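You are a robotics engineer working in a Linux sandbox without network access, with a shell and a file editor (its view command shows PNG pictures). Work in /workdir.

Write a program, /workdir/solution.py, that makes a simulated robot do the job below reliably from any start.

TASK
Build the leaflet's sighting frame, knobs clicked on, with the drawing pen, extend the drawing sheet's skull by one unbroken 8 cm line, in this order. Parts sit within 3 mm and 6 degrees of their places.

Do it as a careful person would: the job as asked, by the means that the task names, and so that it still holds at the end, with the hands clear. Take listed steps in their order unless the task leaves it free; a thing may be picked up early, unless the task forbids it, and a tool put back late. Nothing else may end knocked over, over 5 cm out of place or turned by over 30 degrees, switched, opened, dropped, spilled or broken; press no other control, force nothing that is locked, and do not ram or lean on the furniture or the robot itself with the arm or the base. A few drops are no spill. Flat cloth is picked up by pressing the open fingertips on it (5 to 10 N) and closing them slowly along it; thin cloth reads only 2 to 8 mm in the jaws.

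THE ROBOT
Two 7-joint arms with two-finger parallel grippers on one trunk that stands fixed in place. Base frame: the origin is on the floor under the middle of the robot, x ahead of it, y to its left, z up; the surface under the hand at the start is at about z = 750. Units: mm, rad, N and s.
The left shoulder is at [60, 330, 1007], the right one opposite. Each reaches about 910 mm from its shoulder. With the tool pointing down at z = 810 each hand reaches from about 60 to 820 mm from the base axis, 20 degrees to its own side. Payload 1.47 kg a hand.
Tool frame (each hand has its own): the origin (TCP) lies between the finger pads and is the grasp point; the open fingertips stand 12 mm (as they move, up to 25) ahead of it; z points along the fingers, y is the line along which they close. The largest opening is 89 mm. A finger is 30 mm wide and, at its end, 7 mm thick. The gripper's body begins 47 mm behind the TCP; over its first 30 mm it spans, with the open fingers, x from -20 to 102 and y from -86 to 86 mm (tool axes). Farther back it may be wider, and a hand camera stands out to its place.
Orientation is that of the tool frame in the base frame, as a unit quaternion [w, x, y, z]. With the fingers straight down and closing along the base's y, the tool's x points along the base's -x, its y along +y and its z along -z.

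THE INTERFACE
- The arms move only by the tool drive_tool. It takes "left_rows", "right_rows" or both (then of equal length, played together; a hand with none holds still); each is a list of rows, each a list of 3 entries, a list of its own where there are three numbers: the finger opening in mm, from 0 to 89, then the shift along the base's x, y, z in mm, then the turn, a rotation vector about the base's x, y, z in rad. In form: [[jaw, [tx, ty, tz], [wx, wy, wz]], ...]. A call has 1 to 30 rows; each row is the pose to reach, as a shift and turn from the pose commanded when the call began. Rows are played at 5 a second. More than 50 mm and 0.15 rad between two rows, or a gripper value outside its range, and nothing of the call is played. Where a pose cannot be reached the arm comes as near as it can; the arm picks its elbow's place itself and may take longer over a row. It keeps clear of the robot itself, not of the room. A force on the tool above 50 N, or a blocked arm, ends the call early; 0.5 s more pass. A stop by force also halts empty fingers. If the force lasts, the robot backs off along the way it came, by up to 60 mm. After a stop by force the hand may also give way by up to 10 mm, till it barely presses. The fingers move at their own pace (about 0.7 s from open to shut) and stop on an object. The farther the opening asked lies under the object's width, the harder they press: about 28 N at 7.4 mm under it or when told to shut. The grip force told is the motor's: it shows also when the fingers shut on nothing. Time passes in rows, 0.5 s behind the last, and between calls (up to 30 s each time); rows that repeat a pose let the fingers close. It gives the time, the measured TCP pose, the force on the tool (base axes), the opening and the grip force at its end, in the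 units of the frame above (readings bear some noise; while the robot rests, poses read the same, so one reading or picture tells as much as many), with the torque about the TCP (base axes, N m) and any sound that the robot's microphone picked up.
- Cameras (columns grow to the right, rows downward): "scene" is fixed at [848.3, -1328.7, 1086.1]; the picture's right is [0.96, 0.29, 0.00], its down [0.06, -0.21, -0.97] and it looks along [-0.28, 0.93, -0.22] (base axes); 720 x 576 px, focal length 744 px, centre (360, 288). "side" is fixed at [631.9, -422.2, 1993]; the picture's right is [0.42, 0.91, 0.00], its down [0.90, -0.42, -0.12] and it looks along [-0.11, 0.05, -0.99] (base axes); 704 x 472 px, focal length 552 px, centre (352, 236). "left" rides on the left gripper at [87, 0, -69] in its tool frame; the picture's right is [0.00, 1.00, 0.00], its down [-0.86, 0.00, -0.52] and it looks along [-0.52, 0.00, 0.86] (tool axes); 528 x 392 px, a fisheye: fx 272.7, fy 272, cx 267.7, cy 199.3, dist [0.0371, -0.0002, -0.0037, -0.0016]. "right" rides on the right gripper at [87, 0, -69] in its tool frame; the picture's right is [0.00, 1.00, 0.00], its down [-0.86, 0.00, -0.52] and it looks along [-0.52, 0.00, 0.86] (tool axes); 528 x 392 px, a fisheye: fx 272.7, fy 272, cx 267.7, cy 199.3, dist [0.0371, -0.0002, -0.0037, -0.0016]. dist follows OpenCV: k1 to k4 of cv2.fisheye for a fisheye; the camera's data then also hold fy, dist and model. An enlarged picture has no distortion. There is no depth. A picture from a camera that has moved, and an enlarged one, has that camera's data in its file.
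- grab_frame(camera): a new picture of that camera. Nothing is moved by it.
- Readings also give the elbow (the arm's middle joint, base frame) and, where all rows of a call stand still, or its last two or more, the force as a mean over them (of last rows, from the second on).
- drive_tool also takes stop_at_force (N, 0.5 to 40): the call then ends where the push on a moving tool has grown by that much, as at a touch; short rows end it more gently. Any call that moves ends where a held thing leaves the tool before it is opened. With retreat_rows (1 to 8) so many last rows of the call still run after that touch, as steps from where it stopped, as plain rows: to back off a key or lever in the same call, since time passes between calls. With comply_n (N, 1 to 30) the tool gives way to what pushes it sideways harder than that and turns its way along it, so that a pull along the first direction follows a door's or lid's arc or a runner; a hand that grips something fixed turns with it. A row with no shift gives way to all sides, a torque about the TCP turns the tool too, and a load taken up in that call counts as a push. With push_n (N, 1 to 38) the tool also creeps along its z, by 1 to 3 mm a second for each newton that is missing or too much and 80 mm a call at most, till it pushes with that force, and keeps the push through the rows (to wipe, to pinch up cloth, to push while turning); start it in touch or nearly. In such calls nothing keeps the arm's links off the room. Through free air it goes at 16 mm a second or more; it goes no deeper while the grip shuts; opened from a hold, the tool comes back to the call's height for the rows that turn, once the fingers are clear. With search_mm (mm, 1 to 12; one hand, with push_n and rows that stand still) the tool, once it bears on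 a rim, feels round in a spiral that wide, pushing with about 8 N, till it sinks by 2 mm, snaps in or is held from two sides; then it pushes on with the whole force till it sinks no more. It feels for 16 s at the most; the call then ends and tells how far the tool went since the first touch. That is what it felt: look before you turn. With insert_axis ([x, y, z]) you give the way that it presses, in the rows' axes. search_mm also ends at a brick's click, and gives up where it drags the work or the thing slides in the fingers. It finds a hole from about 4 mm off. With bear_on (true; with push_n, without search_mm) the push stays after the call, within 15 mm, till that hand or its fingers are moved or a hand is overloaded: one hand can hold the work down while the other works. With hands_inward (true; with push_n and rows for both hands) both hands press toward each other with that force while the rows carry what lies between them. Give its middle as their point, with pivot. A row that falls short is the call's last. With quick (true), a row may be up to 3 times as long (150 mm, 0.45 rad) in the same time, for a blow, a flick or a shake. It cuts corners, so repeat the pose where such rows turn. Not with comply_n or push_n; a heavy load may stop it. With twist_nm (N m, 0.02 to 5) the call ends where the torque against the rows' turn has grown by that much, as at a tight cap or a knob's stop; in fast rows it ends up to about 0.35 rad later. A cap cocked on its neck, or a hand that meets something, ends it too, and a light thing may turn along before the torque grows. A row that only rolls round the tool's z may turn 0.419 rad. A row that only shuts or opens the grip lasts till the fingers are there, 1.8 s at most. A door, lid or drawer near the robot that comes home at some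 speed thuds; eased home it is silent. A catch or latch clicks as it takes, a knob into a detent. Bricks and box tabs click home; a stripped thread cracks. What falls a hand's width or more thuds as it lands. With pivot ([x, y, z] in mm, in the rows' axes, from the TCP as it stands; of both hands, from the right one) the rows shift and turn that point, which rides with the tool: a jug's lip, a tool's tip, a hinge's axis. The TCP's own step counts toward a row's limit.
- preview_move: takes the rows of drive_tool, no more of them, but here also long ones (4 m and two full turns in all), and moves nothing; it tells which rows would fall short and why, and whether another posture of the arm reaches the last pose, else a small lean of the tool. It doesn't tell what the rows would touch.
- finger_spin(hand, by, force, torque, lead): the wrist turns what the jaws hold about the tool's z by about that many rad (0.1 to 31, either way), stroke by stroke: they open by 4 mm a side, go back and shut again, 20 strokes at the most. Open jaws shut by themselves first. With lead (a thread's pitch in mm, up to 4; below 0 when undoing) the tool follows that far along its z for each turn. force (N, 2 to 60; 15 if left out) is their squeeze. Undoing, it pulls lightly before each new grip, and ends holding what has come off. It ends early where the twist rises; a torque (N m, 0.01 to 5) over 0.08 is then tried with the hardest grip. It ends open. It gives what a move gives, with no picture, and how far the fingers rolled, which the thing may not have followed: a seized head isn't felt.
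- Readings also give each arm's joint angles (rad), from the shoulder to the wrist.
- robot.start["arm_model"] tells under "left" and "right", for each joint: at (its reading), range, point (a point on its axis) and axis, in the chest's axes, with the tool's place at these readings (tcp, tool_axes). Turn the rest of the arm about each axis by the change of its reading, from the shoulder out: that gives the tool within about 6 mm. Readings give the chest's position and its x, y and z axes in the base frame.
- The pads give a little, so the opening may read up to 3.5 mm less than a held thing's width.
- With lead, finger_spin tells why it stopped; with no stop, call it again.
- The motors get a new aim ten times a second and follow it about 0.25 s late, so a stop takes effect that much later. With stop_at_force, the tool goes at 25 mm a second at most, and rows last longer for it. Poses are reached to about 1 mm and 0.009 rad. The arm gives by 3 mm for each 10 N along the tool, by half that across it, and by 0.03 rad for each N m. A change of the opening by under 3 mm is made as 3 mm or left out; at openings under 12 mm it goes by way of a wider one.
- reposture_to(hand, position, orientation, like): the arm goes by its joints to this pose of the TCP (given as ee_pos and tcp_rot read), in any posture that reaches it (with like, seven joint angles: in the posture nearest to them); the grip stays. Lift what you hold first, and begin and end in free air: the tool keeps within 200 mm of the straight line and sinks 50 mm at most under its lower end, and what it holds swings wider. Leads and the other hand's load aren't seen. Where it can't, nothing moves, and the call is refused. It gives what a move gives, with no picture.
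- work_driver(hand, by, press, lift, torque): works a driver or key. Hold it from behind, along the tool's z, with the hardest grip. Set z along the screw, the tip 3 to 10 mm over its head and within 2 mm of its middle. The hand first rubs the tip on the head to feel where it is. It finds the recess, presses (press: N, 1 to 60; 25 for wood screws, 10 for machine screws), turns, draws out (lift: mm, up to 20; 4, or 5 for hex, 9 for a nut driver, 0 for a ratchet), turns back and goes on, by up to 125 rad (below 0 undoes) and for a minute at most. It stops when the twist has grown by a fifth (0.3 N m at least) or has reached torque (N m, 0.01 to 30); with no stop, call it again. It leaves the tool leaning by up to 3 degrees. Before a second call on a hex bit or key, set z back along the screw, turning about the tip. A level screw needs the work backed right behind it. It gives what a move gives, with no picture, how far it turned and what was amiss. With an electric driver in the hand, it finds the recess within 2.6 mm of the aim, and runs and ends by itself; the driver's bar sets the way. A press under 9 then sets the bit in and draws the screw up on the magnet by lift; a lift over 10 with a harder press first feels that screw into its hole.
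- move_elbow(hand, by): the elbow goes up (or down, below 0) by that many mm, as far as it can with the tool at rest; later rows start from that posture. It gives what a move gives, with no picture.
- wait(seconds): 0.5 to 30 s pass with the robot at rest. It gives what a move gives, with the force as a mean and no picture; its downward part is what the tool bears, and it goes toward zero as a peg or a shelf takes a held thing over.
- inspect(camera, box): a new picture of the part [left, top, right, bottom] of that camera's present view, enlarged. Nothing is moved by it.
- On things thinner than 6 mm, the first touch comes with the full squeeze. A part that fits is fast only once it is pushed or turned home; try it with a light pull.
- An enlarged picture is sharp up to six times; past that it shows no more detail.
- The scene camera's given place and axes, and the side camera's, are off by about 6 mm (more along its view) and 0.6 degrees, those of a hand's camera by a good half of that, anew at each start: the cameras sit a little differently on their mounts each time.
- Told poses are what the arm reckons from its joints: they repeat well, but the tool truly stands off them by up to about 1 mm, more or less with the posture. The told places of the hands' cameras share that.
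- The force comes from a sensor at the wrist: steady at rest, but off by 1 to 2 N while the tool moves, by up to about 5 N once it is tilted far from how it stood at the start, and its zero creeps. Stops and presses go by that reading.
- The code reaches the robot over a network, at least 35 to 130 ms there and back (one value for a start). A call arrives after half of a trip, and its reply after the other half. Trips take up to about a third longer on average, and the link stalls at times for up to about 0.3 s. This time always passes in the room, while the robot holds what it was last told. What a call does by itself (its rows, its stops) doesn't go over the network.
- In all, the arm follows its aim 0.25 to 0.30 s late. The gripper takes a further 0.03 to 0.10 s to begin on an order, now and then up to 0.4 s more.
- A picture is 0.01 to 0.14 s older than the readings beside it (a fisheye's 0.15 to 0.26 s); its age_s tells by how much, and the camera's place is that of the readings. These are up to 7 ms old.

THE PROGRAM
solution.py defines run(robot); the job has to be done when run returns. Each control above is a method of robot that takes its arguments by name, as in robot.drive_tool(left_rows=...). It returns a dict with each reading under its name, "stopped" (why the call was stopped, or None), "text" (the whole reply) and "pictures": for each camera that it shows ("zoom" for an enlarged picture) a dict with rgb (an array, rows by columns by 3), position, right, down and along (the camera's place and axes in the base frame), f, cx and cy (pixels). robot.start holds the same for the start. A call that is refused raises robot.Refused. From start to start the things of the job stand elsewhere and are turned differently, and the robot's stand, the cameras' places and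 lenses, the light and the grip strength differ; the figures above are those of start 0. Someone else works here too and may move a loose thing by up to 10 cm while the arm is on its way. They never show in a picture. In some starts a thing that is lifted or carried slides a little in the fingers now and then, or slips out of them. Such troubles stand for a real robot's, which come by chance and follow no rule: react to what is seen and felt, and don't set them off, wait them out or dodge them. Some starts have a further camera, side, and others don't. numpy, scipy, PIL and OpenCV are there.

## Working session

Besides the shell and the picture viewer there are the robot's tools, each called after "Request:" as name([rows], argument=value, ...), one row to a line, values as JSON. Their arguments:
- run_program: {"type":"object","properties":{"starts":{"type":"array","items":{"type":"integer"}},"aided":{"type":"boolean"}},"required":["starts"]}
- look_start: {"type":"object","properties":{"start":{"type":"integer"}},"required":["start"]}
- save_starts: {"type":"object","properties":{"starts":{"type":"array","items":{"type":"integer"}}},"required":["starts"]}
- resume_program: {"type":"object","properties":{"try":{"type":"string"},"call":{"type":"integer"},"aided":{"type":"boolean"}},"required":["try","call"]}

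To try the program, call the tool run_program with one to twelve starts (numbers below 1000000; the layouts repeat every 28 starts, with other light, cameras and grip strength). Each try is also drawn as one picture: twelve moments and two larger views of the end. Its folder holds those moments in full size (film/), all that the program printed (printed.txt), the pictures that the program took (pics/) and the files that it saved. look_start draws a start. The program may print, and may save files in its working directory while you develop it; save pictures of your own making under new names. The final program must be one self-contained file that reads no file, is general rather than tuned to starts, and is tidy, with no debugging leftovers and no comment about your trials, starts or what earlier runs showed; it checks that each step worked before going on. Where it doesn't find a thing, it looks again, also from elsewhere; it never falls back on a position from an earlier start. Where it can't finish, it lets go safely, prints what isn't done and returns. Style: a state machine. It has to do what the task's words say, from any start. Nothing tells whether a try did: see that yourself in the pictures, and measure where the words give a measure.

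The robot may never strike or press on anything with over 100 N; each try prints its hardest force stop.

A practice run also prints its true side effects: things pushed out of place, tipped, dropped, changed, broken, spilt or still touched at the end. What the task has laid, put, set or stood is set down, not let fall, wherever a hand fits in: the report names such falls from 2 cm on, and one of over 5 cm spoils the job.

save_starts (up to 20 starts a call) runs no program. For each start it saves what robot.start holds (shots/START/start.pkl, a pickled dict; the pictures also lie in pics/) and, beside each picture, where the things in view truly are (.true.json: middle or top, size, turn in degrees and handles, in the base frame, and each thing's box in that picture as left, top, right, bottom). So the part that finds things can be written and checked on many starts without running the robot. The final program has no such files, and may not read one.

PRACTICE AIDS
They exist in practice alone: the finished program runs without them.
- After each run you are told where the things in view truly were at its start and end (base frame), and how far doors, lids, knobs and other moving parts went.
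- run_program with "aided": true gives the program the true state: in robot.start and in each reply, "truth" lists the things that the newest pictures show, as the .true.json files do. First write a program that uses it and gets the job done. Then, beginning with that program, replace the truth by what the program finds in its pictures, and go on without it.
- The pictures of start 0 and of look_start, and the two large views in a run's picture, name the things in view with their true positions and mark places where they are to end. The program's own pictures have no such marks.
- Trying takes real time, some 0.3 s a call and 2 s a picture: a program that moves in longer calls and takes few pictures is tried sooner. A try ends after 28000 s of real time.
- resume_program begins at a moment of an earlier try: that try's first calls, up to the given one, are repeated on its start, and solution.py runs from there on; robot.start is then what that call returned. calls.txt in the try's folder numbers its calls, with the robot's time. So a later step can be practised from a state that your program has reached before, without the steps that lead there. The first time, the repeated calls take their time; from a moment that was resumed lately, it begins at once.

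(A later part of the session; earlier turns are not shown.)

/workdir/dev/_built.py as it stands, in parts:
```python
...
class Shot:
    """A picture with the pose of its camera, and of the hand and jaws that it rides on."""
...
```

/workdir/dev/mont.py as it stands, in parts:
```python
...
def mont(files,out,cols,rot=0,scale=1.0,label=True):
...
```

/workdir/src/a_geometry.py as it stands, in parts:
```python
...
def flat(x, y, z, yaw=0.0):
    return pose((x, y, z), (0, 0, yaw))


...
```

```bash
cd /workdir && ls -la . src dev && cat src/a_geometry.py src/b_shapes.py
```

```text
.:
total 2908
drwxr-xr-x  8 agent agent    4096 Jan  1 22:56 .
drwxr-xr-x 22 root  root     4096 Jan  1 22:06 ..
drwxr-xr-x  2 agent agent    4096 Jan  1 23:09 dev
-rw-r--r--  1 agent agent 1277600 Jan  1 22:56 m.png
-rw-r--r--  1 agent agent 1624427 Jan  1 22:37 m1.png
drwxr-xr-x  2 agent agent    4096 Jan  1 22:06 pics
drwxr-xr-x 17 agent agent    4096 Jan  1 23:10 runs
drwxr-xr-x 72 agent agent    4096 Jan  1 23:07 shots
-rw-r--r--  1 agent agent   26643 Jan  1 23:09 solution.py
drwxr-xr-x  2 agent agent    4096 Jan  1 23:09 src
drwxr-xr-x  3 agent agent    4096 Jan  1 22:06 start0
-rw-r--r--  1 agent agent     769 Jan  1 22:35 tab.py
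-rw-r--r--  1 agent agent    1534 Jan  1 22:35 tab2.py

dev:
total 200
drwxr-xr-x 2 agent agent   4096 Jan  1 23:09 .
drwxr-xr-x 8 agent agent   4096 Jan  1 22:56 ..
-rw-r--r-- 1 agent agent  16445 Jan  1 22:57 _built.py
-rw-r--r-- 1 agent agent    232 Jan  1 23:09 build.py
-rw-r--r-- 1 agent agent    554 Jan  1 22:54 cal1.pkl
-rw-r--r-- 1 agent agent   2465 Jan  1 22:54 cal1.py
-rw-r--r-- 1 agent agent   1821 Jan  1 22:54 cal2.py
-rw-r--r-- 1 agent agent   1503 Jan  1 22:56 cal3.py
-rw-r--r-- 1 agent agent   3576 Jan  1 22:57 cal4.py
-rw-r--r-- 1 agent agent    773 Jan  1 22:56 core.py
-rw-r--r-- 1 agent agent    803 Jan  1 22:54 fit0.py
-rw-r--r-- 1 agent agent    965 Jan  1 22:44 g.py
-rw-r--r-- 1 agent agent 112302 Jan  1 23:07 lay.pkl
-rw-r--r-- 1 agent agent    671 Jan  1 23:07 lay.py
-rw-r--r-- 1 agent agent   4425 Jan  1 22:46 lib0.py
-rw-r--r-- 1 agent agent   2100 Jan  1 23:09 m_collect.py
-rw-r--r-- 1 agent agent    750 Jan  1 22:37 mont.py
-rw-r--r-- 1 agent agent    440 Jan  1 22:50 v1.py

src:
total 40
drwxr-xr-x 2 agent agent 4096 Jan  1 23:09 .
drwxr-xr-x 8 agent agent 4096 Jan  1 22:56 ..
-rw-r--r-- 1 agent agent 2131 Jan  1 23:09 a_geometry.py
-rw-r--r-- 1 agent agent 6719 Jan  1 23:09 b_shapes.py
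-rw-r--r-- 1 agent agent 8311 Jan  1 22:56 c_fit.py
-rw-r--r-- 1 agent agent 7381 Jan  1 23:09 f_arm.py
"""Builds the leaflet's sighting frame, then extends the skull sketch with the drawing pen.

Units are mm, rad, N and s.  A pose is a 4 x 4 matrix in the base frame unless its name or
comment says otherwise.  Everything is found with the two hand cameras: coarsely by colour and
pattern on a rectified view of the table, then finely by fitting the edges of the parts' shapes.
"""
import time
from dataclasses import dataclass, field

import cv2
import numpy as np
from scipy.ndimage import gaussian_filter1d
from scipy.spatial.transform import Rotation

UP = np.array([0.0, 0.0, 1.0])


class Trouble(Exception):
    """A step did not work out."""


# ---------------------------------------------------------------------------- poses

def pose(shift=(0, 0, 0), turn=(0, 0, 0)):
    T = np.eye(4)
    T[:3, :3] = Rotation.from_rotvec(turn).as_matrix()
    T[:3, 3] = shift
    return T


def flat(x, y, z, yaw=0.0):
    return pose((x, y, z), (0, 0, yaw))


def inverse(T):
    return np.linalg.inv(T)


def apply(T, points):
    return np.asarray(points, float) @ T[:3, :3].T + T[:3, 3]


def shifted(T, by):
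    T = T.copy()
    T[:3, 3] += by
    return T


def raised(T, dz):
    return shifted(T, UP * dz)


def at_height(T, z):
    return raised(T, z - T[2, 3])


def turn_between(A, B):
    """The rotation vector, in base axes, that takes A's orientation to B's."""
    return Rotation.from_matrix(B[:3, :3] @ A[:3, :3].T).as_rotvec()


def yaw_of(T):
    return np.arctan2(T[1, 0], T[0, 0])


def lean_of(T):
    return np.arccos(np.clip(T[2, 2], -1, 1))


def norm(v):
    return np.linalg.norm(v, axis=-1)


def unit(v):
    v = np.asarray(v, float)
    return v / np.maximum(norm(v), 1e-9)[..., None]


def wrap(angle, period=2 * np.pi):
    return (angle + period / 2) % period - period / 2


def hand_down(point, yaw=0.0, pitch=0.0, roll=0.0):
    """A tool pose whose fingers point down, with the camera looking toward `yaw`.

    A positive pitch leans the hand away from its camera's side, which lifts the camera.
    """
    return flat(*point, yaw) @ pose(turn=(roll, 0, 0)) @ pose(turn=(0, np.pi + pitch, 0))


# ---------------------------------------------------------------------------- shapes

class Shape:
    """The edges that a thing shows to a camera, and the solids that hide what is behind it."""

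    SPACING = 2.0

    def __init__(self, on_hand=False):
        self.on_hand = on_hand
        self.marks, self.boxes, self.rounds, self.balls = [], [], [], []

    def _mark(self, points, along, faces, dark):
        """Edge points, seen where one of the two faces is turned to the eye."""
        columns = (points, along, faces[0], faces[-1], dark)
        self.marks.append(np.stack([np.broadcast_to(c, points.shape) for c in columns], 1))
        return self

    def line(self, a, b, faces=((0, 0, 0),), dark=(0, 0, 0), spacing=SPACING):
        """A straight edge; `dark` points to its darker side where that is known."""
        a, b = np.array(a, float), np.array(b, float)
        n = max(2, int(norm(b - a) / spacing))
        return self._mark(a + (b - a) * ((np.arange(n) + 0.5) / n)[:, None], unit(b - a), faces, dark)

    def ring(self, centre, radius, axis=UP, hole=False):
        """A circular edge of the face that looks along `axis`."""
        axis = np.array(axis, float)
        first = np.roll(np.abs(axis), 1)
        angle = np.linspace(0, 2 * np.pi, max(16, int(4 * radius)), endpoint=False)[:, None]
        out = np.cos(angle) * first + np.sin(angle) * np.cross(axis, first)
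        faces = [axis] if hole else [axis, out]
        return self._mark(centre + radius * out, np.cross(axis, out), faces, -out * hole)

    def block(self, low, high):
        self.boxes.append((np.array(low, float), np.array(high, float)))
        return self

    def box(self, low, high, axes=(0, 1, 2), spacing=SPACING):
        """A block with its edges along the given axes."""
        corners, eye = np.array([low, high], float), np.eye(3)
        for k in axes:
            i, j = (k + 1) % 3, (k + 2) % 3
            for si, sj in ((0, 0), (0, 1), (1, 0), (1, 1)):
                ends = corners.copy()
                ends[:, i], ends[:, j] = corners[si, i], corners[sj, j]
                self.line(*ends, [eye[i] * (2 * si - 1), eye[j] * (2 * sj - 1)], spacing=spacing)
        return self.block(low, high)

    def round(self, x, y, radius, z0, z1):
        """An upright cylinder's two outlines."""
        self.rounds.append((np.array([x, y, 0.0]), radius, z0, z1))
        return self

    def ball(self, centre, radius):
        self.balls.append((np.array(centre, float), radius))
        return self

    def edges(self, eye):
        """Points, directions and dark sides of the edges visible from `eye`."""
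        found = []
        if self.marks:
            marks = np.concatenate(self.marks)
            facing = np.einsum('nfi,ni->nf', marks[:, 2:4], unit(eye - marks[:, 0])).max(1)
            found.append(marks[(facing > 0.03) | ~marks[:, 2].any(1)][:, [0, 1, 4]])
        for foot, radius, z0, z1 in self.rounds:
            toward = (eye - foot) * [1, 1, 0]
            near = min(1.0, radius / norm(toward))
            heights = np.linspace(z0, z1, max(3, int((z1 - z0) / self.SPACING)))[:, None]
            for side in (-1, 1):
                out = unit(toward) * near + side * np.cross(UP, unit(toward)) * np.sqrt(1 - near ** 2)
                points = foot + radius * out + heights * UP
                found.append(np.stack([points, 0 * points + UP, 0 * points], 1))
        for centre, radius in self.balls:
            axis, near = unit(eye - centre), radius / norm(eye - centre)
            first = unit(np.cross(axis, [0.6, 0.8, 0]))
            angle = np.linspace(0, 2 * np.pi, 60, endpoint=False)[:, None]
            out = np.cos(angle) * first + np.sin(angle) * np.cross(axis, first)
            points = centre + radius * (near * axis + np.sqrt(1 - near ** 2) * out)
            found.append(np.stack([points, np.cross(axis, out), 0 * out], 1))
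        found = np.concatenate(found)
        found = found[~self.hides(found[:, 0], eye, slack=0.4)]
        return found[:, 0], found[:, 1], found[:, 2]

    def hides(self, points, eye, slack=0.0):
        """Which points have one of the solids, shrunk by `slack`, between them and the eye."""
        ray = eye - points
        ray = np.where(np.abs(ray) < 1e-9, 1e-9, ray)
        hidden = np.zeros(points.shape[:-1], bool)
        for low, high in self.boxes:
            a, b = (low + slack - points) / ray, (high - slack - points) / ray
            enter, leave = np.minimum(a, b).max(-1), np.maximum(a, b).min(-1)
            hidden |= (enter < leave) & (leave > 0) & (enter < 1)
        for foot, radius, z0, z1 in self.rounds:
            a, b = (z0 + slack - points[..., 2]) / ray[..., 2], (z1 - slack - points[..., 2]) / ray[..., 2]
            first, last = np.maximum(np.minimum(a, b), 0), np.minimum(np.maximum(a, b), 1)
            gap, level = (foot - points)[..., :2], ray[..., :2]
            t = np.clip(np.sum(gap * level, -1) / np.sum(level ** 2, -1), first, last)
            hidden |= (first < last) & (norm(gap - t[..., None] * level) < radius - slack)
        for centre, radius in self.balls:
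            t = np.clip(np.sum((centre - points) * ray, -1) / np.sum(ray ** 2, -1), 0, 1)
            hidden |= norm(centre - points - t[..., None] * ray) < radius - slack
        return hidden


def fingertip(opening):
    """How far the fingertips stand ahead of the TCP; they swing on 55 mm links."""
    return np.sqrt(55 ** 2 - (opening / 2 - 9) ** 2) - 30.1


def finger_outline(opening):
    """The fingers' outline as the hand camera sees it, in the tool frame."""
    shape, h, tip = Shape(on_hand=True), opening / 2, fingertip(opening) - 1
    for a, b, dark in (((-14.6, h, tip - 30), (-14.6, h, tip - 4), (0, 1, 0)),
                       ((-12, h, tip), (11, h, tip), (0, 0, -1)),
                       ((16, h + 6.93, tip - 14), (16, h + 6.93, tip - 4), (0, -1, 0)),
                       ((16, h + 2.5, tip - 1.2), (16, h + 6, tip - 1.2), (0, 0, -1))):
        for side in ((1, 1, 1), (1, -1, 1)):
            shape.line(np.multiply(a, side), np.multiply(b, side), dark=np.multiply(dark, side),
                       spacing=0.8)
    return shape


def finger_blocks(opening):
    """The fingers, their links and the palm in the tool frame, a little enlarged."""
    shape, h, tip = Shape(), opening / 2, fingertip(opening)
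    for side in (-1, 1):
        for x, y0, y1, z1 in ((17.5, h - 0.8, h + 8, tip + 1), (12, h, h + 16, tip - 8),
                              (17, h, h + 48, tip - 36), (17, 7, 60, -40)):
            ys = sorted((side * y0, side * y1))
            shape.block((-x, ys[0], -80), (x, ys[1], z1))
    return shape.block((-30, -55, -150), (33, 55, -44))
```

```bash
cd /workdir && cat src/c_fit.py src/f_arm.py dev/m_collect.py dev/core.py dev/build.py tab.py
```

```text
# ---------------------------------------------------------------------------- pictures

def camera_pose(picture):
    T = np.eye(4)
    axes = np.column_stack([picture['right'], picture['down'], picture['along']])
    T[:3, :3] = Rotation.from_matrix(axes).as_matrix()
    T[:3, 3] = picture['position']
    return T


class Shot:
    """A picture with the pose of its camera, and of the hand and jaws that it rides on."""

    def __init__(self, picture, camera, tool, opening):
        self.picture, self.camera, self.tool, self.opening = picture, camera, tool, opening
        self.rgb = np.asarray(picture['rgb'], np.float32)
        self.size = np.array(self.rgb.shape[1::-1])
        self.eye = camera[:3, 3]

    def project(self, points):
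        lens = self.picture
        d = (np.asarray(points, float) - self.eye) @ self.camera[:3, :3]
        if lens.get('model') == 'fisheye':
            radius = np.maximum(norm(d[..., :2]), 1e-9)
            angle = np.arctan2(radius, d[..., 2])
            scale = angle * np.polyval([*lens['dist'][::-1], 1], angle ** 2) / radius
        else:
            scale = 1 / np.maximum(d[..., 2], 1e-3)
        focal = [lens['f'], lens.get('fy', lens['f'])]
        return d[..., :2] * scale[..., None] * focal + [lens['cx'] - 0.5, lens['cy'] - 0.5]

    def inside(self, pixels, margin=2):
        return np.all((pixels >= margin) & (pixels <= self.size - 1 - margin), axis=-1)

    def sample(self, pixels, image=None):
        grid = pixels.reshape(-1, pixels.shape[-2], 2).astype(np.float32)
        found = cv2.remap(self.rgb if image is None else image, grid[..., 0], grid[..., 1],
                          cv2.INTER_LINEAR, borderMode=cv2.BORDER_REPLICATE)
        return found.reshape(*pixels.shape[:-1], -1)

    def sees(self, points, others=()):
        """Which points are in the picture and hidden neither by the hand nor by `others`."""
        seen = self.inside(self.project(points))
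        for T, shape in [(self.tool, finger_blocks(self.opening)), *others]:
            back = inverse(T)
            seen &= ~shape.hides(apply(back, points), apply(back, self.eye))
        return seen


# ---------------------------------------------------------------------------- edge fitting

class EdgeProfiles:
    """Brightness steps across a shape's expected edges, in a set of pictures."""

    SMOOTH = 1.0         # px
    WEAKEST = 1.6        # grey levels per px

    def __init__(self, views, T, frame, spread, others):
        rows = [self._locate(shot, shape, T, frame, others) for shot, shape in views]
        self.count = sum(len(row[0]) for row in rows)
        if self.count < 8:
            return
        self.slope = np.vstack([row[3] for row in rows])
        self.half = int(np.clip(3 * np.percentile(norm(self.slope * spread), 90), 8, 130))
        steps = np.vstack([self._steps(shot, *row[:3]) for (shot, _), row in zip(views, rows)
                           if len(row[0])])
        self._find_peaks(steps)

    @staticmethod
    def _locate(shot, shape, T, frame, others):
        """Pixels, normals and polarity of the visible edge points, and their pose derivative."""
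        points, along, dark = shape.edges(apply(inverse(T), shot.eye))
        points, along, dark = apply(T, points), along @ T[:3, :3].T, dark @ T[:3, :3].T
        pixels = shot.project(points)
        tangent = shot.project(points + 0.05 * along) - pixels
        scale = shot.picture['f'] / norm(points - shot.eye)
        keep = norm(tangent) > 0.01 * scale
        keep &= shot.inside(pixels, 6) if shape.on_hand else shot.sees(points, others)
        points, pixels, dark = points[keep], pixels[keep], dark[keep]
        normal = unit(tangent[keep]) @ [[0, 1], [-1, 0]]

        def across(step):
            return np.sum((shot.project(points + 0.01 * step) - pixels) * normal, axis=1) * 100

        axes = frame[:3, :3].T
        slope = [across(axis) for axis in axes]
        slope += [100 * across(np.cross(axis, points - frame[:3, 3]) / 100) for axis in axes]
        return pixels, normal, np.sign(across(dark)), np.column_stack(slope)

    def _steps(self, shot, pixels, normal, polarity):
        offsets = np.arange(-self.half, self.half + 1)
        line = pixels[:, None] + normal[:, None] * offsets[:, None]
        tangent = (normal @ [[0, -1], [1, 0]])[:, None]
        image = cv2.GaussianBlur(shot.rgb, (0, 0), 0.7)
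        colours = np.mean([shot.sample(line + k * tangent, image) for k in (-3, -1.5, 0, 1.5, 3)], 0)
        change = gaussian_filter1d(colours, self.SMOOTH, axis=1, order=1)
        steps = norm(change) / np.sqrt(3)
        steps[change.sum(2) * polarity[:, None] > 0] = 0
        return steps * shot.inside(line)

    def _find_peaks(self, steps):
        """For every place on every profile: where the nearest step is, and how clear."""
        left, mid, right = steps[:, :-2], steps[:, 1:-1], steps[:, 2:]
        rival = cv2.dilate(steps.astype(np.float32), np.ones((1, 9)))[:, 1:-1]
        peak = (mid > left) & (mid >= right) & (mid > self.WEAKEST) & (mid > 0.5 * rival)
        index = np.arange(mid.shape[1])
        exact = index + 0.5 * (left - right) / np.minimum(left - 2 * mid + right, -1e-6)
        before = np.maximum.accumulate(np.where(peak, index, -999), axis=1)
        after = np.minimum.accumulate(np.where(peak, index, 999)[:, ::-1], axis=1)[:, ::-1]
        nearest = np.where(index - before < after - index, before, after)
        none = np.abs(nearest) == 999
        nearest[none] = 0
        self.offset = np.take_along_axis(exact, nearest, 1) - (self.half - 1)
        height = np.take_along_axis(mid, nearest, 1)
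        self.clarity = np.where(none, 0, height / (height + 2.0))

    def match(self, moves, width):
        """Target offsets and their weights, for each of several trial moves of the shape."""
        expected = moves @ self.slope.T
        column = np.clip(np.rint(expected).astype(int) + self.half - 1, 0, 2 * self.half - 2)
        row = np.arange(self.count)
        target = self.offset[row, column]
        return target, self.clarity[row, column] * np.exp(-0.5 * ((target - expected) / width) ** 2)

    def solve(self, spread, prior, so_far):
        """The best move within `spread`, its support from 0 to 1, and its standard errors."""
        def merit(moves, width):
            support = self.match(moves, width)[1].mean(1)
            return support - 0.004 * np.sum(((moves + so_far) / prior) ** 2, axis=1)

        moves = np.random.default_rng(0).normal(size=(2500, 6)) * spread * 1.2
        moves[0] = 0
        width = max(2.0, self.half / 16)
        moves = moves[np.r_[0, np.argsort(-merit(moves, width))[:40]]]
        trust = min(1.0, 60 / self.count)
        for width in np.geomspace(1.5 * width, 1.2, 12):
            target, weight = self.match(moves, width)
            weight *= trust * 2 / width ** 2
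            system = np.einsum('mn,ni,nj->mij', weight, self.slope, self.slope, optimize=True)
            system += np.diag(prior ** -2.0)
            pull = (weight * target) @ self.slope - so_far / prior ** 2
            moves = np.linalg.solve(system, pull[..., None])[..., 0]
        best = np.argmax(merit(moves, 1.5))
        support = self.match(moves[best:best + 1], 1.5)[1].mean()
        return moves[best], support, np.sqrt(np.diag(np.linalg.inv(system[best])))


@dataclass
class Fit:
    pose: np.ndarray
    support: float
    error: np.ndarray


def fit_shape(views, guess, prior, frame=None, others=()):
    """Fit a shape's pose to pictures of it.

    `views` lists (shot, shape).  `prior` is how far the guess may be off along and about the axes
    of `frame` (the guess's own by default).  `others` lists (pose, shape) of things in the way.
    """
    frame = guess if frame is None else frame
    prior = np.maximum(np.asarray(prior, float), 1e-5)
    total, found = np.zeros(6), Fit(guess, 0.0, prior)
    for share in (1.0, 0.25, 0.05):
        profiles = EdgeProfiles(views, found.pose, frame, prior * share, others)
        if profiles.count < 8:
            return Fit(guess, 0.0, prior)
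        move, support, error = profiles.solve(prior * share, prior, total)
        total += move
        found = Fit(frame @ pose(move[:3], move[3:]) @ inverse(frame) @ found.pose, support, error)
    return found


# ---------------------------------------------------------------------------- arms

class ArmModel:
    """Kinematics of one arm, for postures with the elbow up and the third joint at zero."""

    FREE = [0, 1, 3, 4, 5, 6]
    STRAIGHT_ELBOW = 0.4

    def __init__(self, start, side):
        told = start['arm_model'][side]
        chest = np.eye(4)
        chest[:3, :3], chest[:3, 3] = np.transpose(start['chest axes']), start['chest position']
        self.rest, self.limits = np.array(told['at']), np.array(told['range'])
        self.points = apply(chest, told['point'])
        self.axes = unit(np.array(told['axis']) @ chest[:3, :3].T)
        turn = Rotation.from_matrix(np.transpose(told['tool_axes'])).as_rotvec()
        self.tool = chest @ pose(told['tcp'], turn)

    def forward(self, joints):
        """The tool's pose, and a point on each joint's axis with its direction."""
        turns = Rotation.from_rotvec(self.axes * (joints - self.rest)[:, None]).as_matrix()
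        T, step, points, axes = np.eye(4), np.eye(4), [], []
        for turn, point, axis in zip(turns, self.points, self.axes):
            points.append(apply(T, point))
            axes.append(T[:3, :3] @ axis)
            step[:3, :3], step[:3, 3] = turn, point - turn @ point
            T = T @ step
        return T @ self.tool, np.array(points), np.array(axes)

    def solve(self, T):
        """Joint angles for a tool pose, or None where it is out of reach."""
        out = T[:3, 3] - self.points[0]
        joints = np.array([self.axes[0, 2] * np.arctan2(out[1], out[0]), 0.2, 0, 1.6, 0, 1.3, 0])
        now, _, axes = self.forward(joints)
        joints[6] = turn_between(now, T) @ axes[6]
        for _ in range(25):
            now, points, axes = self.forward(joints)
            miss = np.r_[(T[:3, 3] - now[:3, 3]) / 300, turn_between(now, T)]
            if np.abs(miss).max() < 1e-3:
                joints[6] = wrap(joints[6])
                return joints if self.margin(joints) > 0 else None
            slope = np.vstack([np.cross(axes, now[:3, 3] - points).T / 300, axes.T])[:, self.FREE]
            step = np.linalg.solve(slope.T @ slope + 1e-3 * np.eye(6), slope.T @ miss)
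            joints[self.FREE] += step * min(1.0, 0.5 / np.abs(step).max())
        return None

    def margin(self, joints):
        """How far, in rad, a posture is from joint limits and from a straight elbow or wrist."""
        return min((joints - self.limits[:, 0]).min(), (self.limits[:, 1] - joints).min(),
                   joints[3] - self.STRAIGHT_ELBOW - 0.2, joints[5] - 0.1)


class Arm:
    """One arm with its gripper and hand camera."""

    def __init__(self, robot, side):
        self.robot, self.side = robot, side
        self.model = ArmModel(robot.start, side)
        self.reply = robot.start
        self.aim = self.tool
        self.jaw = self.opening
        self.lens = robot.start['pictures'][side]
        self.told_mount = inverse(self.model.tool) @ camera_pose(self.lens)
        self.mount = self.told_mount
        self.settled = True

    def _read(self, name):
        return np.array(self.reply[f'{self.side}_{name}'], float)

    @property
    def tool(self):
        w, x, y, z = self._read('tcp_rot')
        return pose(self._read('ee_pos'), Rotation.from_quat([x, y, z, w]).as_rotvec())

    @property
    def joints(self):
        return self._read('joint angles')

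    @property
    def force(self):
        return self._read('contact_force')

    @property
    def opening(self):
        return float(self._read('gripper_width'))

    def _call(self, control, aim, **arguments):
        """Run a control; returns why it was stopped, or None."""
        self.reply = getattr(self.robot, control)(**arguments)
        self.settled = False
        stopped = self.reply['stopped']
        self.aim = self.tool if stopped or aim is None else aim
        return stopped

    def follow(self, poses, **options):
        """Drive through the poses, one to a row."""
        rows = [[float(self.jaw), (T[:3, 3] - self.aim[:3, 3]).tolist(),
                 turn_between(self.aim, T).tolist()] for T in poses]
        aim = None if 'push_n' in options or 'comply_n' in options else poses[-1]
        return self._call('drive_tool', aim, **{f'{self.side}_rows': rows}, **options)

    def move(self, T, step=30.0, **options):
        """Go straight to a pose, at `step` mm to a row or as near to that as one call allows."""
        shift, turn = T[:3, 3] - self.aim[:3, 3], turn_between(self.aim, T)
        n = int(np.clip(np.ceil(max(norm(shift) / step, norm(turn) / 0.1)), 1, 30))
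        start = self.aim
        return self.follow([pose(start[:3, 3] + shift * k / n, turn * k / n) @ shifted(start, -start[:3, 3])
                            for k in range(1, n + 1)], **options)

    def swing(self, T, joints):
        """Go to a pose by the joints."""
        x, y, z, w = Rotation.from_matrix(T[:3, :3]).as_quat()
        return self._call('reposture_to', T, hand=self.side, position=T[:3, 3].tolist(),
                          orientation=[float(w), float(x), float(y), float(z)], like=joints.tolist())

    def set_jaw(self, opening):
        self.jaw = opening
        return self.follow([self.aim] * 2)

    def rest(self):
        """Let the arm come to rest; the force is then read as a mean."""
        return self._call('wait', self.aim, seconds=0.5)

    def _shot(self, picture):
        tool = camera_pose(picture) @ inverse(self.told_mount)
        return Shot(picture, tool @ self.mount, tool, self.opening)

    def _settle(self):
        if not self.settled:
            time.sleep(0.35)
            self.settled = True

    def look(self):
        self._settle()
        return self._shot(self.robot.grab_frame(camera=self.side)['pictures'][self.side])

    def zoom(self, points, margin=10.0):
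        """An enlarged picture of these points with `margin` mm round them; None if out of view."""
        view = Shot(self.lens, self.tool @ self.mount, self.tool, self.opening)
        points = np.atleast_2d(points)
        pixels = view.project(points)
        spare = (margin * self.lens['f'] / norm(points - view.eye))[:, None]
        low = np.maximum((pixels - spare).min(0), 0)
        high = np.minimum((pixels + spare).max(0), view.size)
        if np.any(high - low < 4):
            return None
        half = np.minimum(max(44, (high - low).max() / 2), view.size / 2)
        middle = np.clip((low + high) / 2, half, view.size - half)
        self._settle()
        box = np.rint(np.r_[middle - half, middle + half]).astype(int).tolist()
        return self._shot(self.robot.inspect(camera=self.side, box=box)['pictures']['zoom'])

    def calibrate(self):
        """Find how the camera sits on the hand from its view of the open fingers."""
        outline, views = finger_outline(self.opening), []
        for side in (-1, 1):
            finger = [(x, side * (self.opening / 2 + 3), z) for x, z in ((16, 11), (-15, -18))]
            shot = self.zoom(apply(self.tool, finger), 8)
            views.append((Shot(shot.picture, self.told_mount, np.eye(4), shot.opening), outline))
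        found = fit_shape(views, np.eye(4), [5, 5, 5, 0.012, 0.012, 0.012], frame=self.told_mount)
        if found.support < 0.7:
            return False
        self.mount = inverse(found.pose) @ self.told_mount
        return True


import pickle
def run(robot):
    A={s:Arm(robot,s) for s in('left','right')}
    log=[]; T={}
    def keep(tag,shot):
        if shot is None: return
        shot.picture['rgb']=np.asarray(shot.picture['rgb']); log.append((tag,shot.picture,shot.camera,shot.tool,shot.opening))
    def truth(a):
        for t in a.reply.get('truth',[]): T[(t['name'],tuple(t['centre']))]=t
    def go(a,P):
        q=a.model.solve(P)
        if q is None: print('no ik',P[:3,3]); return False
        a.swing(P,q); return True
    for a in A.values():
        print(a.calibrate(),(inverse(a.told_mount)@a.mount)[:3,3].round(1),end=' '); truth(a)
    L,R=A['left'],A['right']
    go(R,hand_down((230,-480,1150),-1.1,0.1)); keep('park',R.look())
    for t in robot.grab_frame(camera='right')['truth']: T[(t['name'],tuple(t['centre']))]=t
    go(L,hand_down((400,170,1090),0.0,0.35)); keep('left',L.look())
    g=lambda n:[flat(*t['centre'],np.radians(t['yaw'])) for k,t in sorted(T.items()) if t['name']==n]
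    B=g('frame board')[0]; y=yaw_of(B)
    for name,dz,yaw,pitch,ext in (('grooved post',95,np.pi/2,0,[(0,0,80),(0,0,-70)]),('bottom rail',110,np.pi,0.4,[(75,0,0),(-75,0,0)]),('top rail',130,np.pi/2,0,[(95,0,0),(-95,0,0)]),('grid pane',110,np.pi,0,[(75,0,52),(-75,0,52),(-75,0,-40)]),('peep sight',130,np.pi/2,0,[(0,0,24),(0,0,-24)])):
        P=g(name)[0]
        if go(L,hand_down(P[:3,3]+[0,0,dz+(60 if 'post' in name else 0)],y+yaw,pitch)):
            keep(name,L.zoom(apply(P,ext),12))
            if 'post' in name or 'bottom' in name or 'top' in name: keep(name,L.zoom(apply(P,ext[0]),12))
            if 'peep' in name:
                for n in('post knob','sight rod','sight sleeve'): keep(n,L.zoom(g(n)[0][:3,3],25))
            L.move(at_height(L.aim,1050))
    go(L,hand_down((230,480,1150),1.1,0.1))
    go(R,hand_down((400,-200,1090),0.0,0.35)); keep('right',R.look()); keep('base',R.zoom(g('frame base')[0][:3,3],130))
    go(R,hand_down((600,-150,1000),-0.2,0.0)); keep('sheet',R.look()); keep('pen',R.zoom(g('drawing pen')[0][:3,3]+[20,0,0],95))
    pickle.dump((log,T),open('log.pkl','wb'))
import glob
_src=''.join(open(f).read() for f in sorted(glob.glob('/workdir/src/*.py')))
open('/workdir/dev/_built.py','w').write(_src)
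exec(compile(_src,'/workdir/dev/_built.py','exec'))
np.set_printoptions(precision=3,suppress=True,linewidth=170)
from PIL import Image
def overlay(shot,items,gamma=0.7,scale=1):
    im=(255*(shot.rgb/255)**gamma).astype(np.uint8)
    im=cv2.resize(im,None,fx=scale,fy=scale,interpolation=cv2.INTER_CUBIC)
    for T,shape,col in items:
        P,_,_=shape.edges(apply(inverse(T),shot.eye)); P=apply(T,P)
        if not shape.on_hand: P=P[shot.sees(P)]
        for u,v in (shot.project(P)+.5)*scale-.5:
            if abs(u)<5000 and abs(v)<5000: cv2.circle(im,(int(u*16),int(v*16)),16,col,-1,cv2.LINE_AA,4)
    return Image.fromarray(im)
import glob,sys
src=''.join(open(f).read() for f in sorted(glob.glob('/workdir/src/*.py')))
for f in sys.argv[1:]: src+='\n'+open(f).read()
open('/workdir/solution.py','w').write(src.rstrip()+'\n')
compile(src,'solution.py','exec')
import json,glob,pickle,sys
def things(s):
    T={}
    for f in glob.glob(f'shots/{s}/pics/*.true.json'):
        for t in json.load(open(f))['things']:
            T[(t['name'],tuple(t['centre']))]=t
    return T
if __name__=='__main__':
  for s in range(int(sys.argv[1]),int(sys.argv[2])):
    d=pickle.load(open(f'shots/{s}/start.pkl','rb'))
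    print('=====',s,list(d['pictures']),d['left_ee_pos'],d['right_ee_pos'],d['chest position'], d['pictures']['scene']['position'])
    for k,t in sorted(things(s).items()):
        print('  ',t['name'],t['centre'],t.get('size'),t.get('yaw'),t.get('tilt'),t.get('foot_top_z'), {a:b for a,b in t.items() if a not in('name','centre','size','yaw','tilt','foot_top_z','box','own_corners','lies_open','top_z','corners')} or '')
```

```bash
cd /workdir && ls runs runs/012_start2 && cat dev/mont.py && cat > dev/show.py <<'EOF'
exec(open('/workdir/dev/core.py').read())
import pickle,sys
sys.path.insert(0,'/workdir/dev')
from mont import mont
def load(s,run='012'):
    log,T=pickle.load(open(f'/workdir/runs/{run}_start{s}/log.pkl','rb'))
    return [(tag,Shot(p,c,t,o)) for tag,p,c,t,o in log],T
def tp(T,n): return [flat(*t['centre'],np.radians(t['yaw'])) for k,t in sorted(T.items()) if t['name']==n]
if __name__=='__main__':
    L,T=load(int(sys.argv[1]))
    print([t for t,_ in L])
    ims=[Image.fromarray(s.rgb.astype(np.uint8)) for _,s in L]
    mont(ims,'/workdir/m.png',4,scale=0.9)
EOF
python dev/show.py 2; python tab.py 2 3
```

```text
runs:
002_start1
004_start0
005_start0
006_start0
007_start0
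008_start0
009_start0
009_start12
009_start4
012_start11
012_start16
012_start19
012_start2
012_start22
012_start8

runs/012_start2:
calls.txt
film
film.png
log.pkl
pics
printed.txt
solution.py
import sys
from PIL import Image, ImageDraw
def mont(files,out,cols,rot=0,scale=1.0,label=True):
    ims=[Image.open(f).convert('RGB').rotate(rot,expand=True) if isinstance(f,str) else f for f in files]
    ims=[i.resize((int(i.width*scale),int(i.height*scale)),Image.LANCZOS) for i in ims]
    w=max(i.width for i in ims);h=max(i.height for i in ims)
    W=Image.new('RGB',(w*cols,h*((len(ims)+cols-1)//cols)))
    for k,i in enumerate(ims):
        if label and isinstance(files[k],str): ImageDraw.Draw(i).text((3,3),'/'.join(files[k].split('/')[-3:]),fill=(255,0,255))
        W.paste(i,((k%cols)*w,(k//cols)*h))
    W.save(out)
if __name__=='__main__':
    mont(sys.argv[4:],'/workdir/m.png',int(sys.argv[1]),int(sys.argv[2]),float(sys.argv[3]))
['park', 'left', 'grooved post', 'grooved post', 'bottom rail', 'bottom rail', 'top rail', 'top rail', 'grid pane', 'peep sight', 'post knob', 'sight rod', 'sight sleeve', 'right', 'base', 'sheet', 'pen']
===== 2 ['scene', 'right', 'left', 'side'] [490.4, 212.0, 1001.2] [410.4, -214.6, 1077.9] [-0.1, -0.1, 1007.1] [  907.2 -1143.5  1213.3]
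   bottom rail [359.0, 244.0, 778.0] [150.0, 14.0, 20.0] -96.0 0 [768.0, 788.0] 
   brown wrapping paper [724.0, 303.0, 752.0] None None None None 
   buff packing paper [759.0, 308.0, 752.0] None None None None 
   drawing pen [747.0, -25.0, 756.0] [12.0, 12.0, 130.0] -173.0 90 [748.0, 765.0] 
   drawing sheet [750.0, -154.0, 750.0] None None None None 
   frame base [448.0, -197.0, 761.0] [200.0, 150.0, 22.0] 3.0 0 [750.0, 772.0] 
   frame board [405.0, 149.0, 764.0] [360.0, 230.0, 28.0] -96.0 0 [750.0, 778.0] 
   grid pane [491.0, 226.0, 806.0] [150.0, 4.0, 104.0] -96.0 2 [754.0, 858.0] 
   grooved post [472.0, 12.0, 836.0] [18.0, 18.0, 164.0] -96.0 0 [754.0, 918.0] 
   grooved post [480.0, 87.0, 836.0] [18.0, 18.0, 164.0] -96.0 0 [754.0, 918.0] 
   peep sight [329.0, 137.0, 792.0] [30.0, 18.0, 48.0] -96.0 0 [768.0, 816.0] 
   post knob [314.0, -154.0, 760.0] [20.0, 19.0, 20.0] 81.0 0 [750.0, 770.0] 
   post knob [338.0, 76.0, 778.0] [20.0, 19.0, 20.0] -96.0 0 [768.0, 788.0] 
   sight rod [413.0, 78.0, 790.0] [10.0, 10.0, 73.0] -96.0 0 [754.0, 827.0] 
   sight sleeve [407.0, 13.0, 788.0] [18.0, 17.0, 40.0] -96.0 0 [768.0, 808.0] 
   top rail [423.0, 228.0, 780.0] [190.0, 20.0, 10.0] -96.0 0 [775.0, 785.0] 
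```

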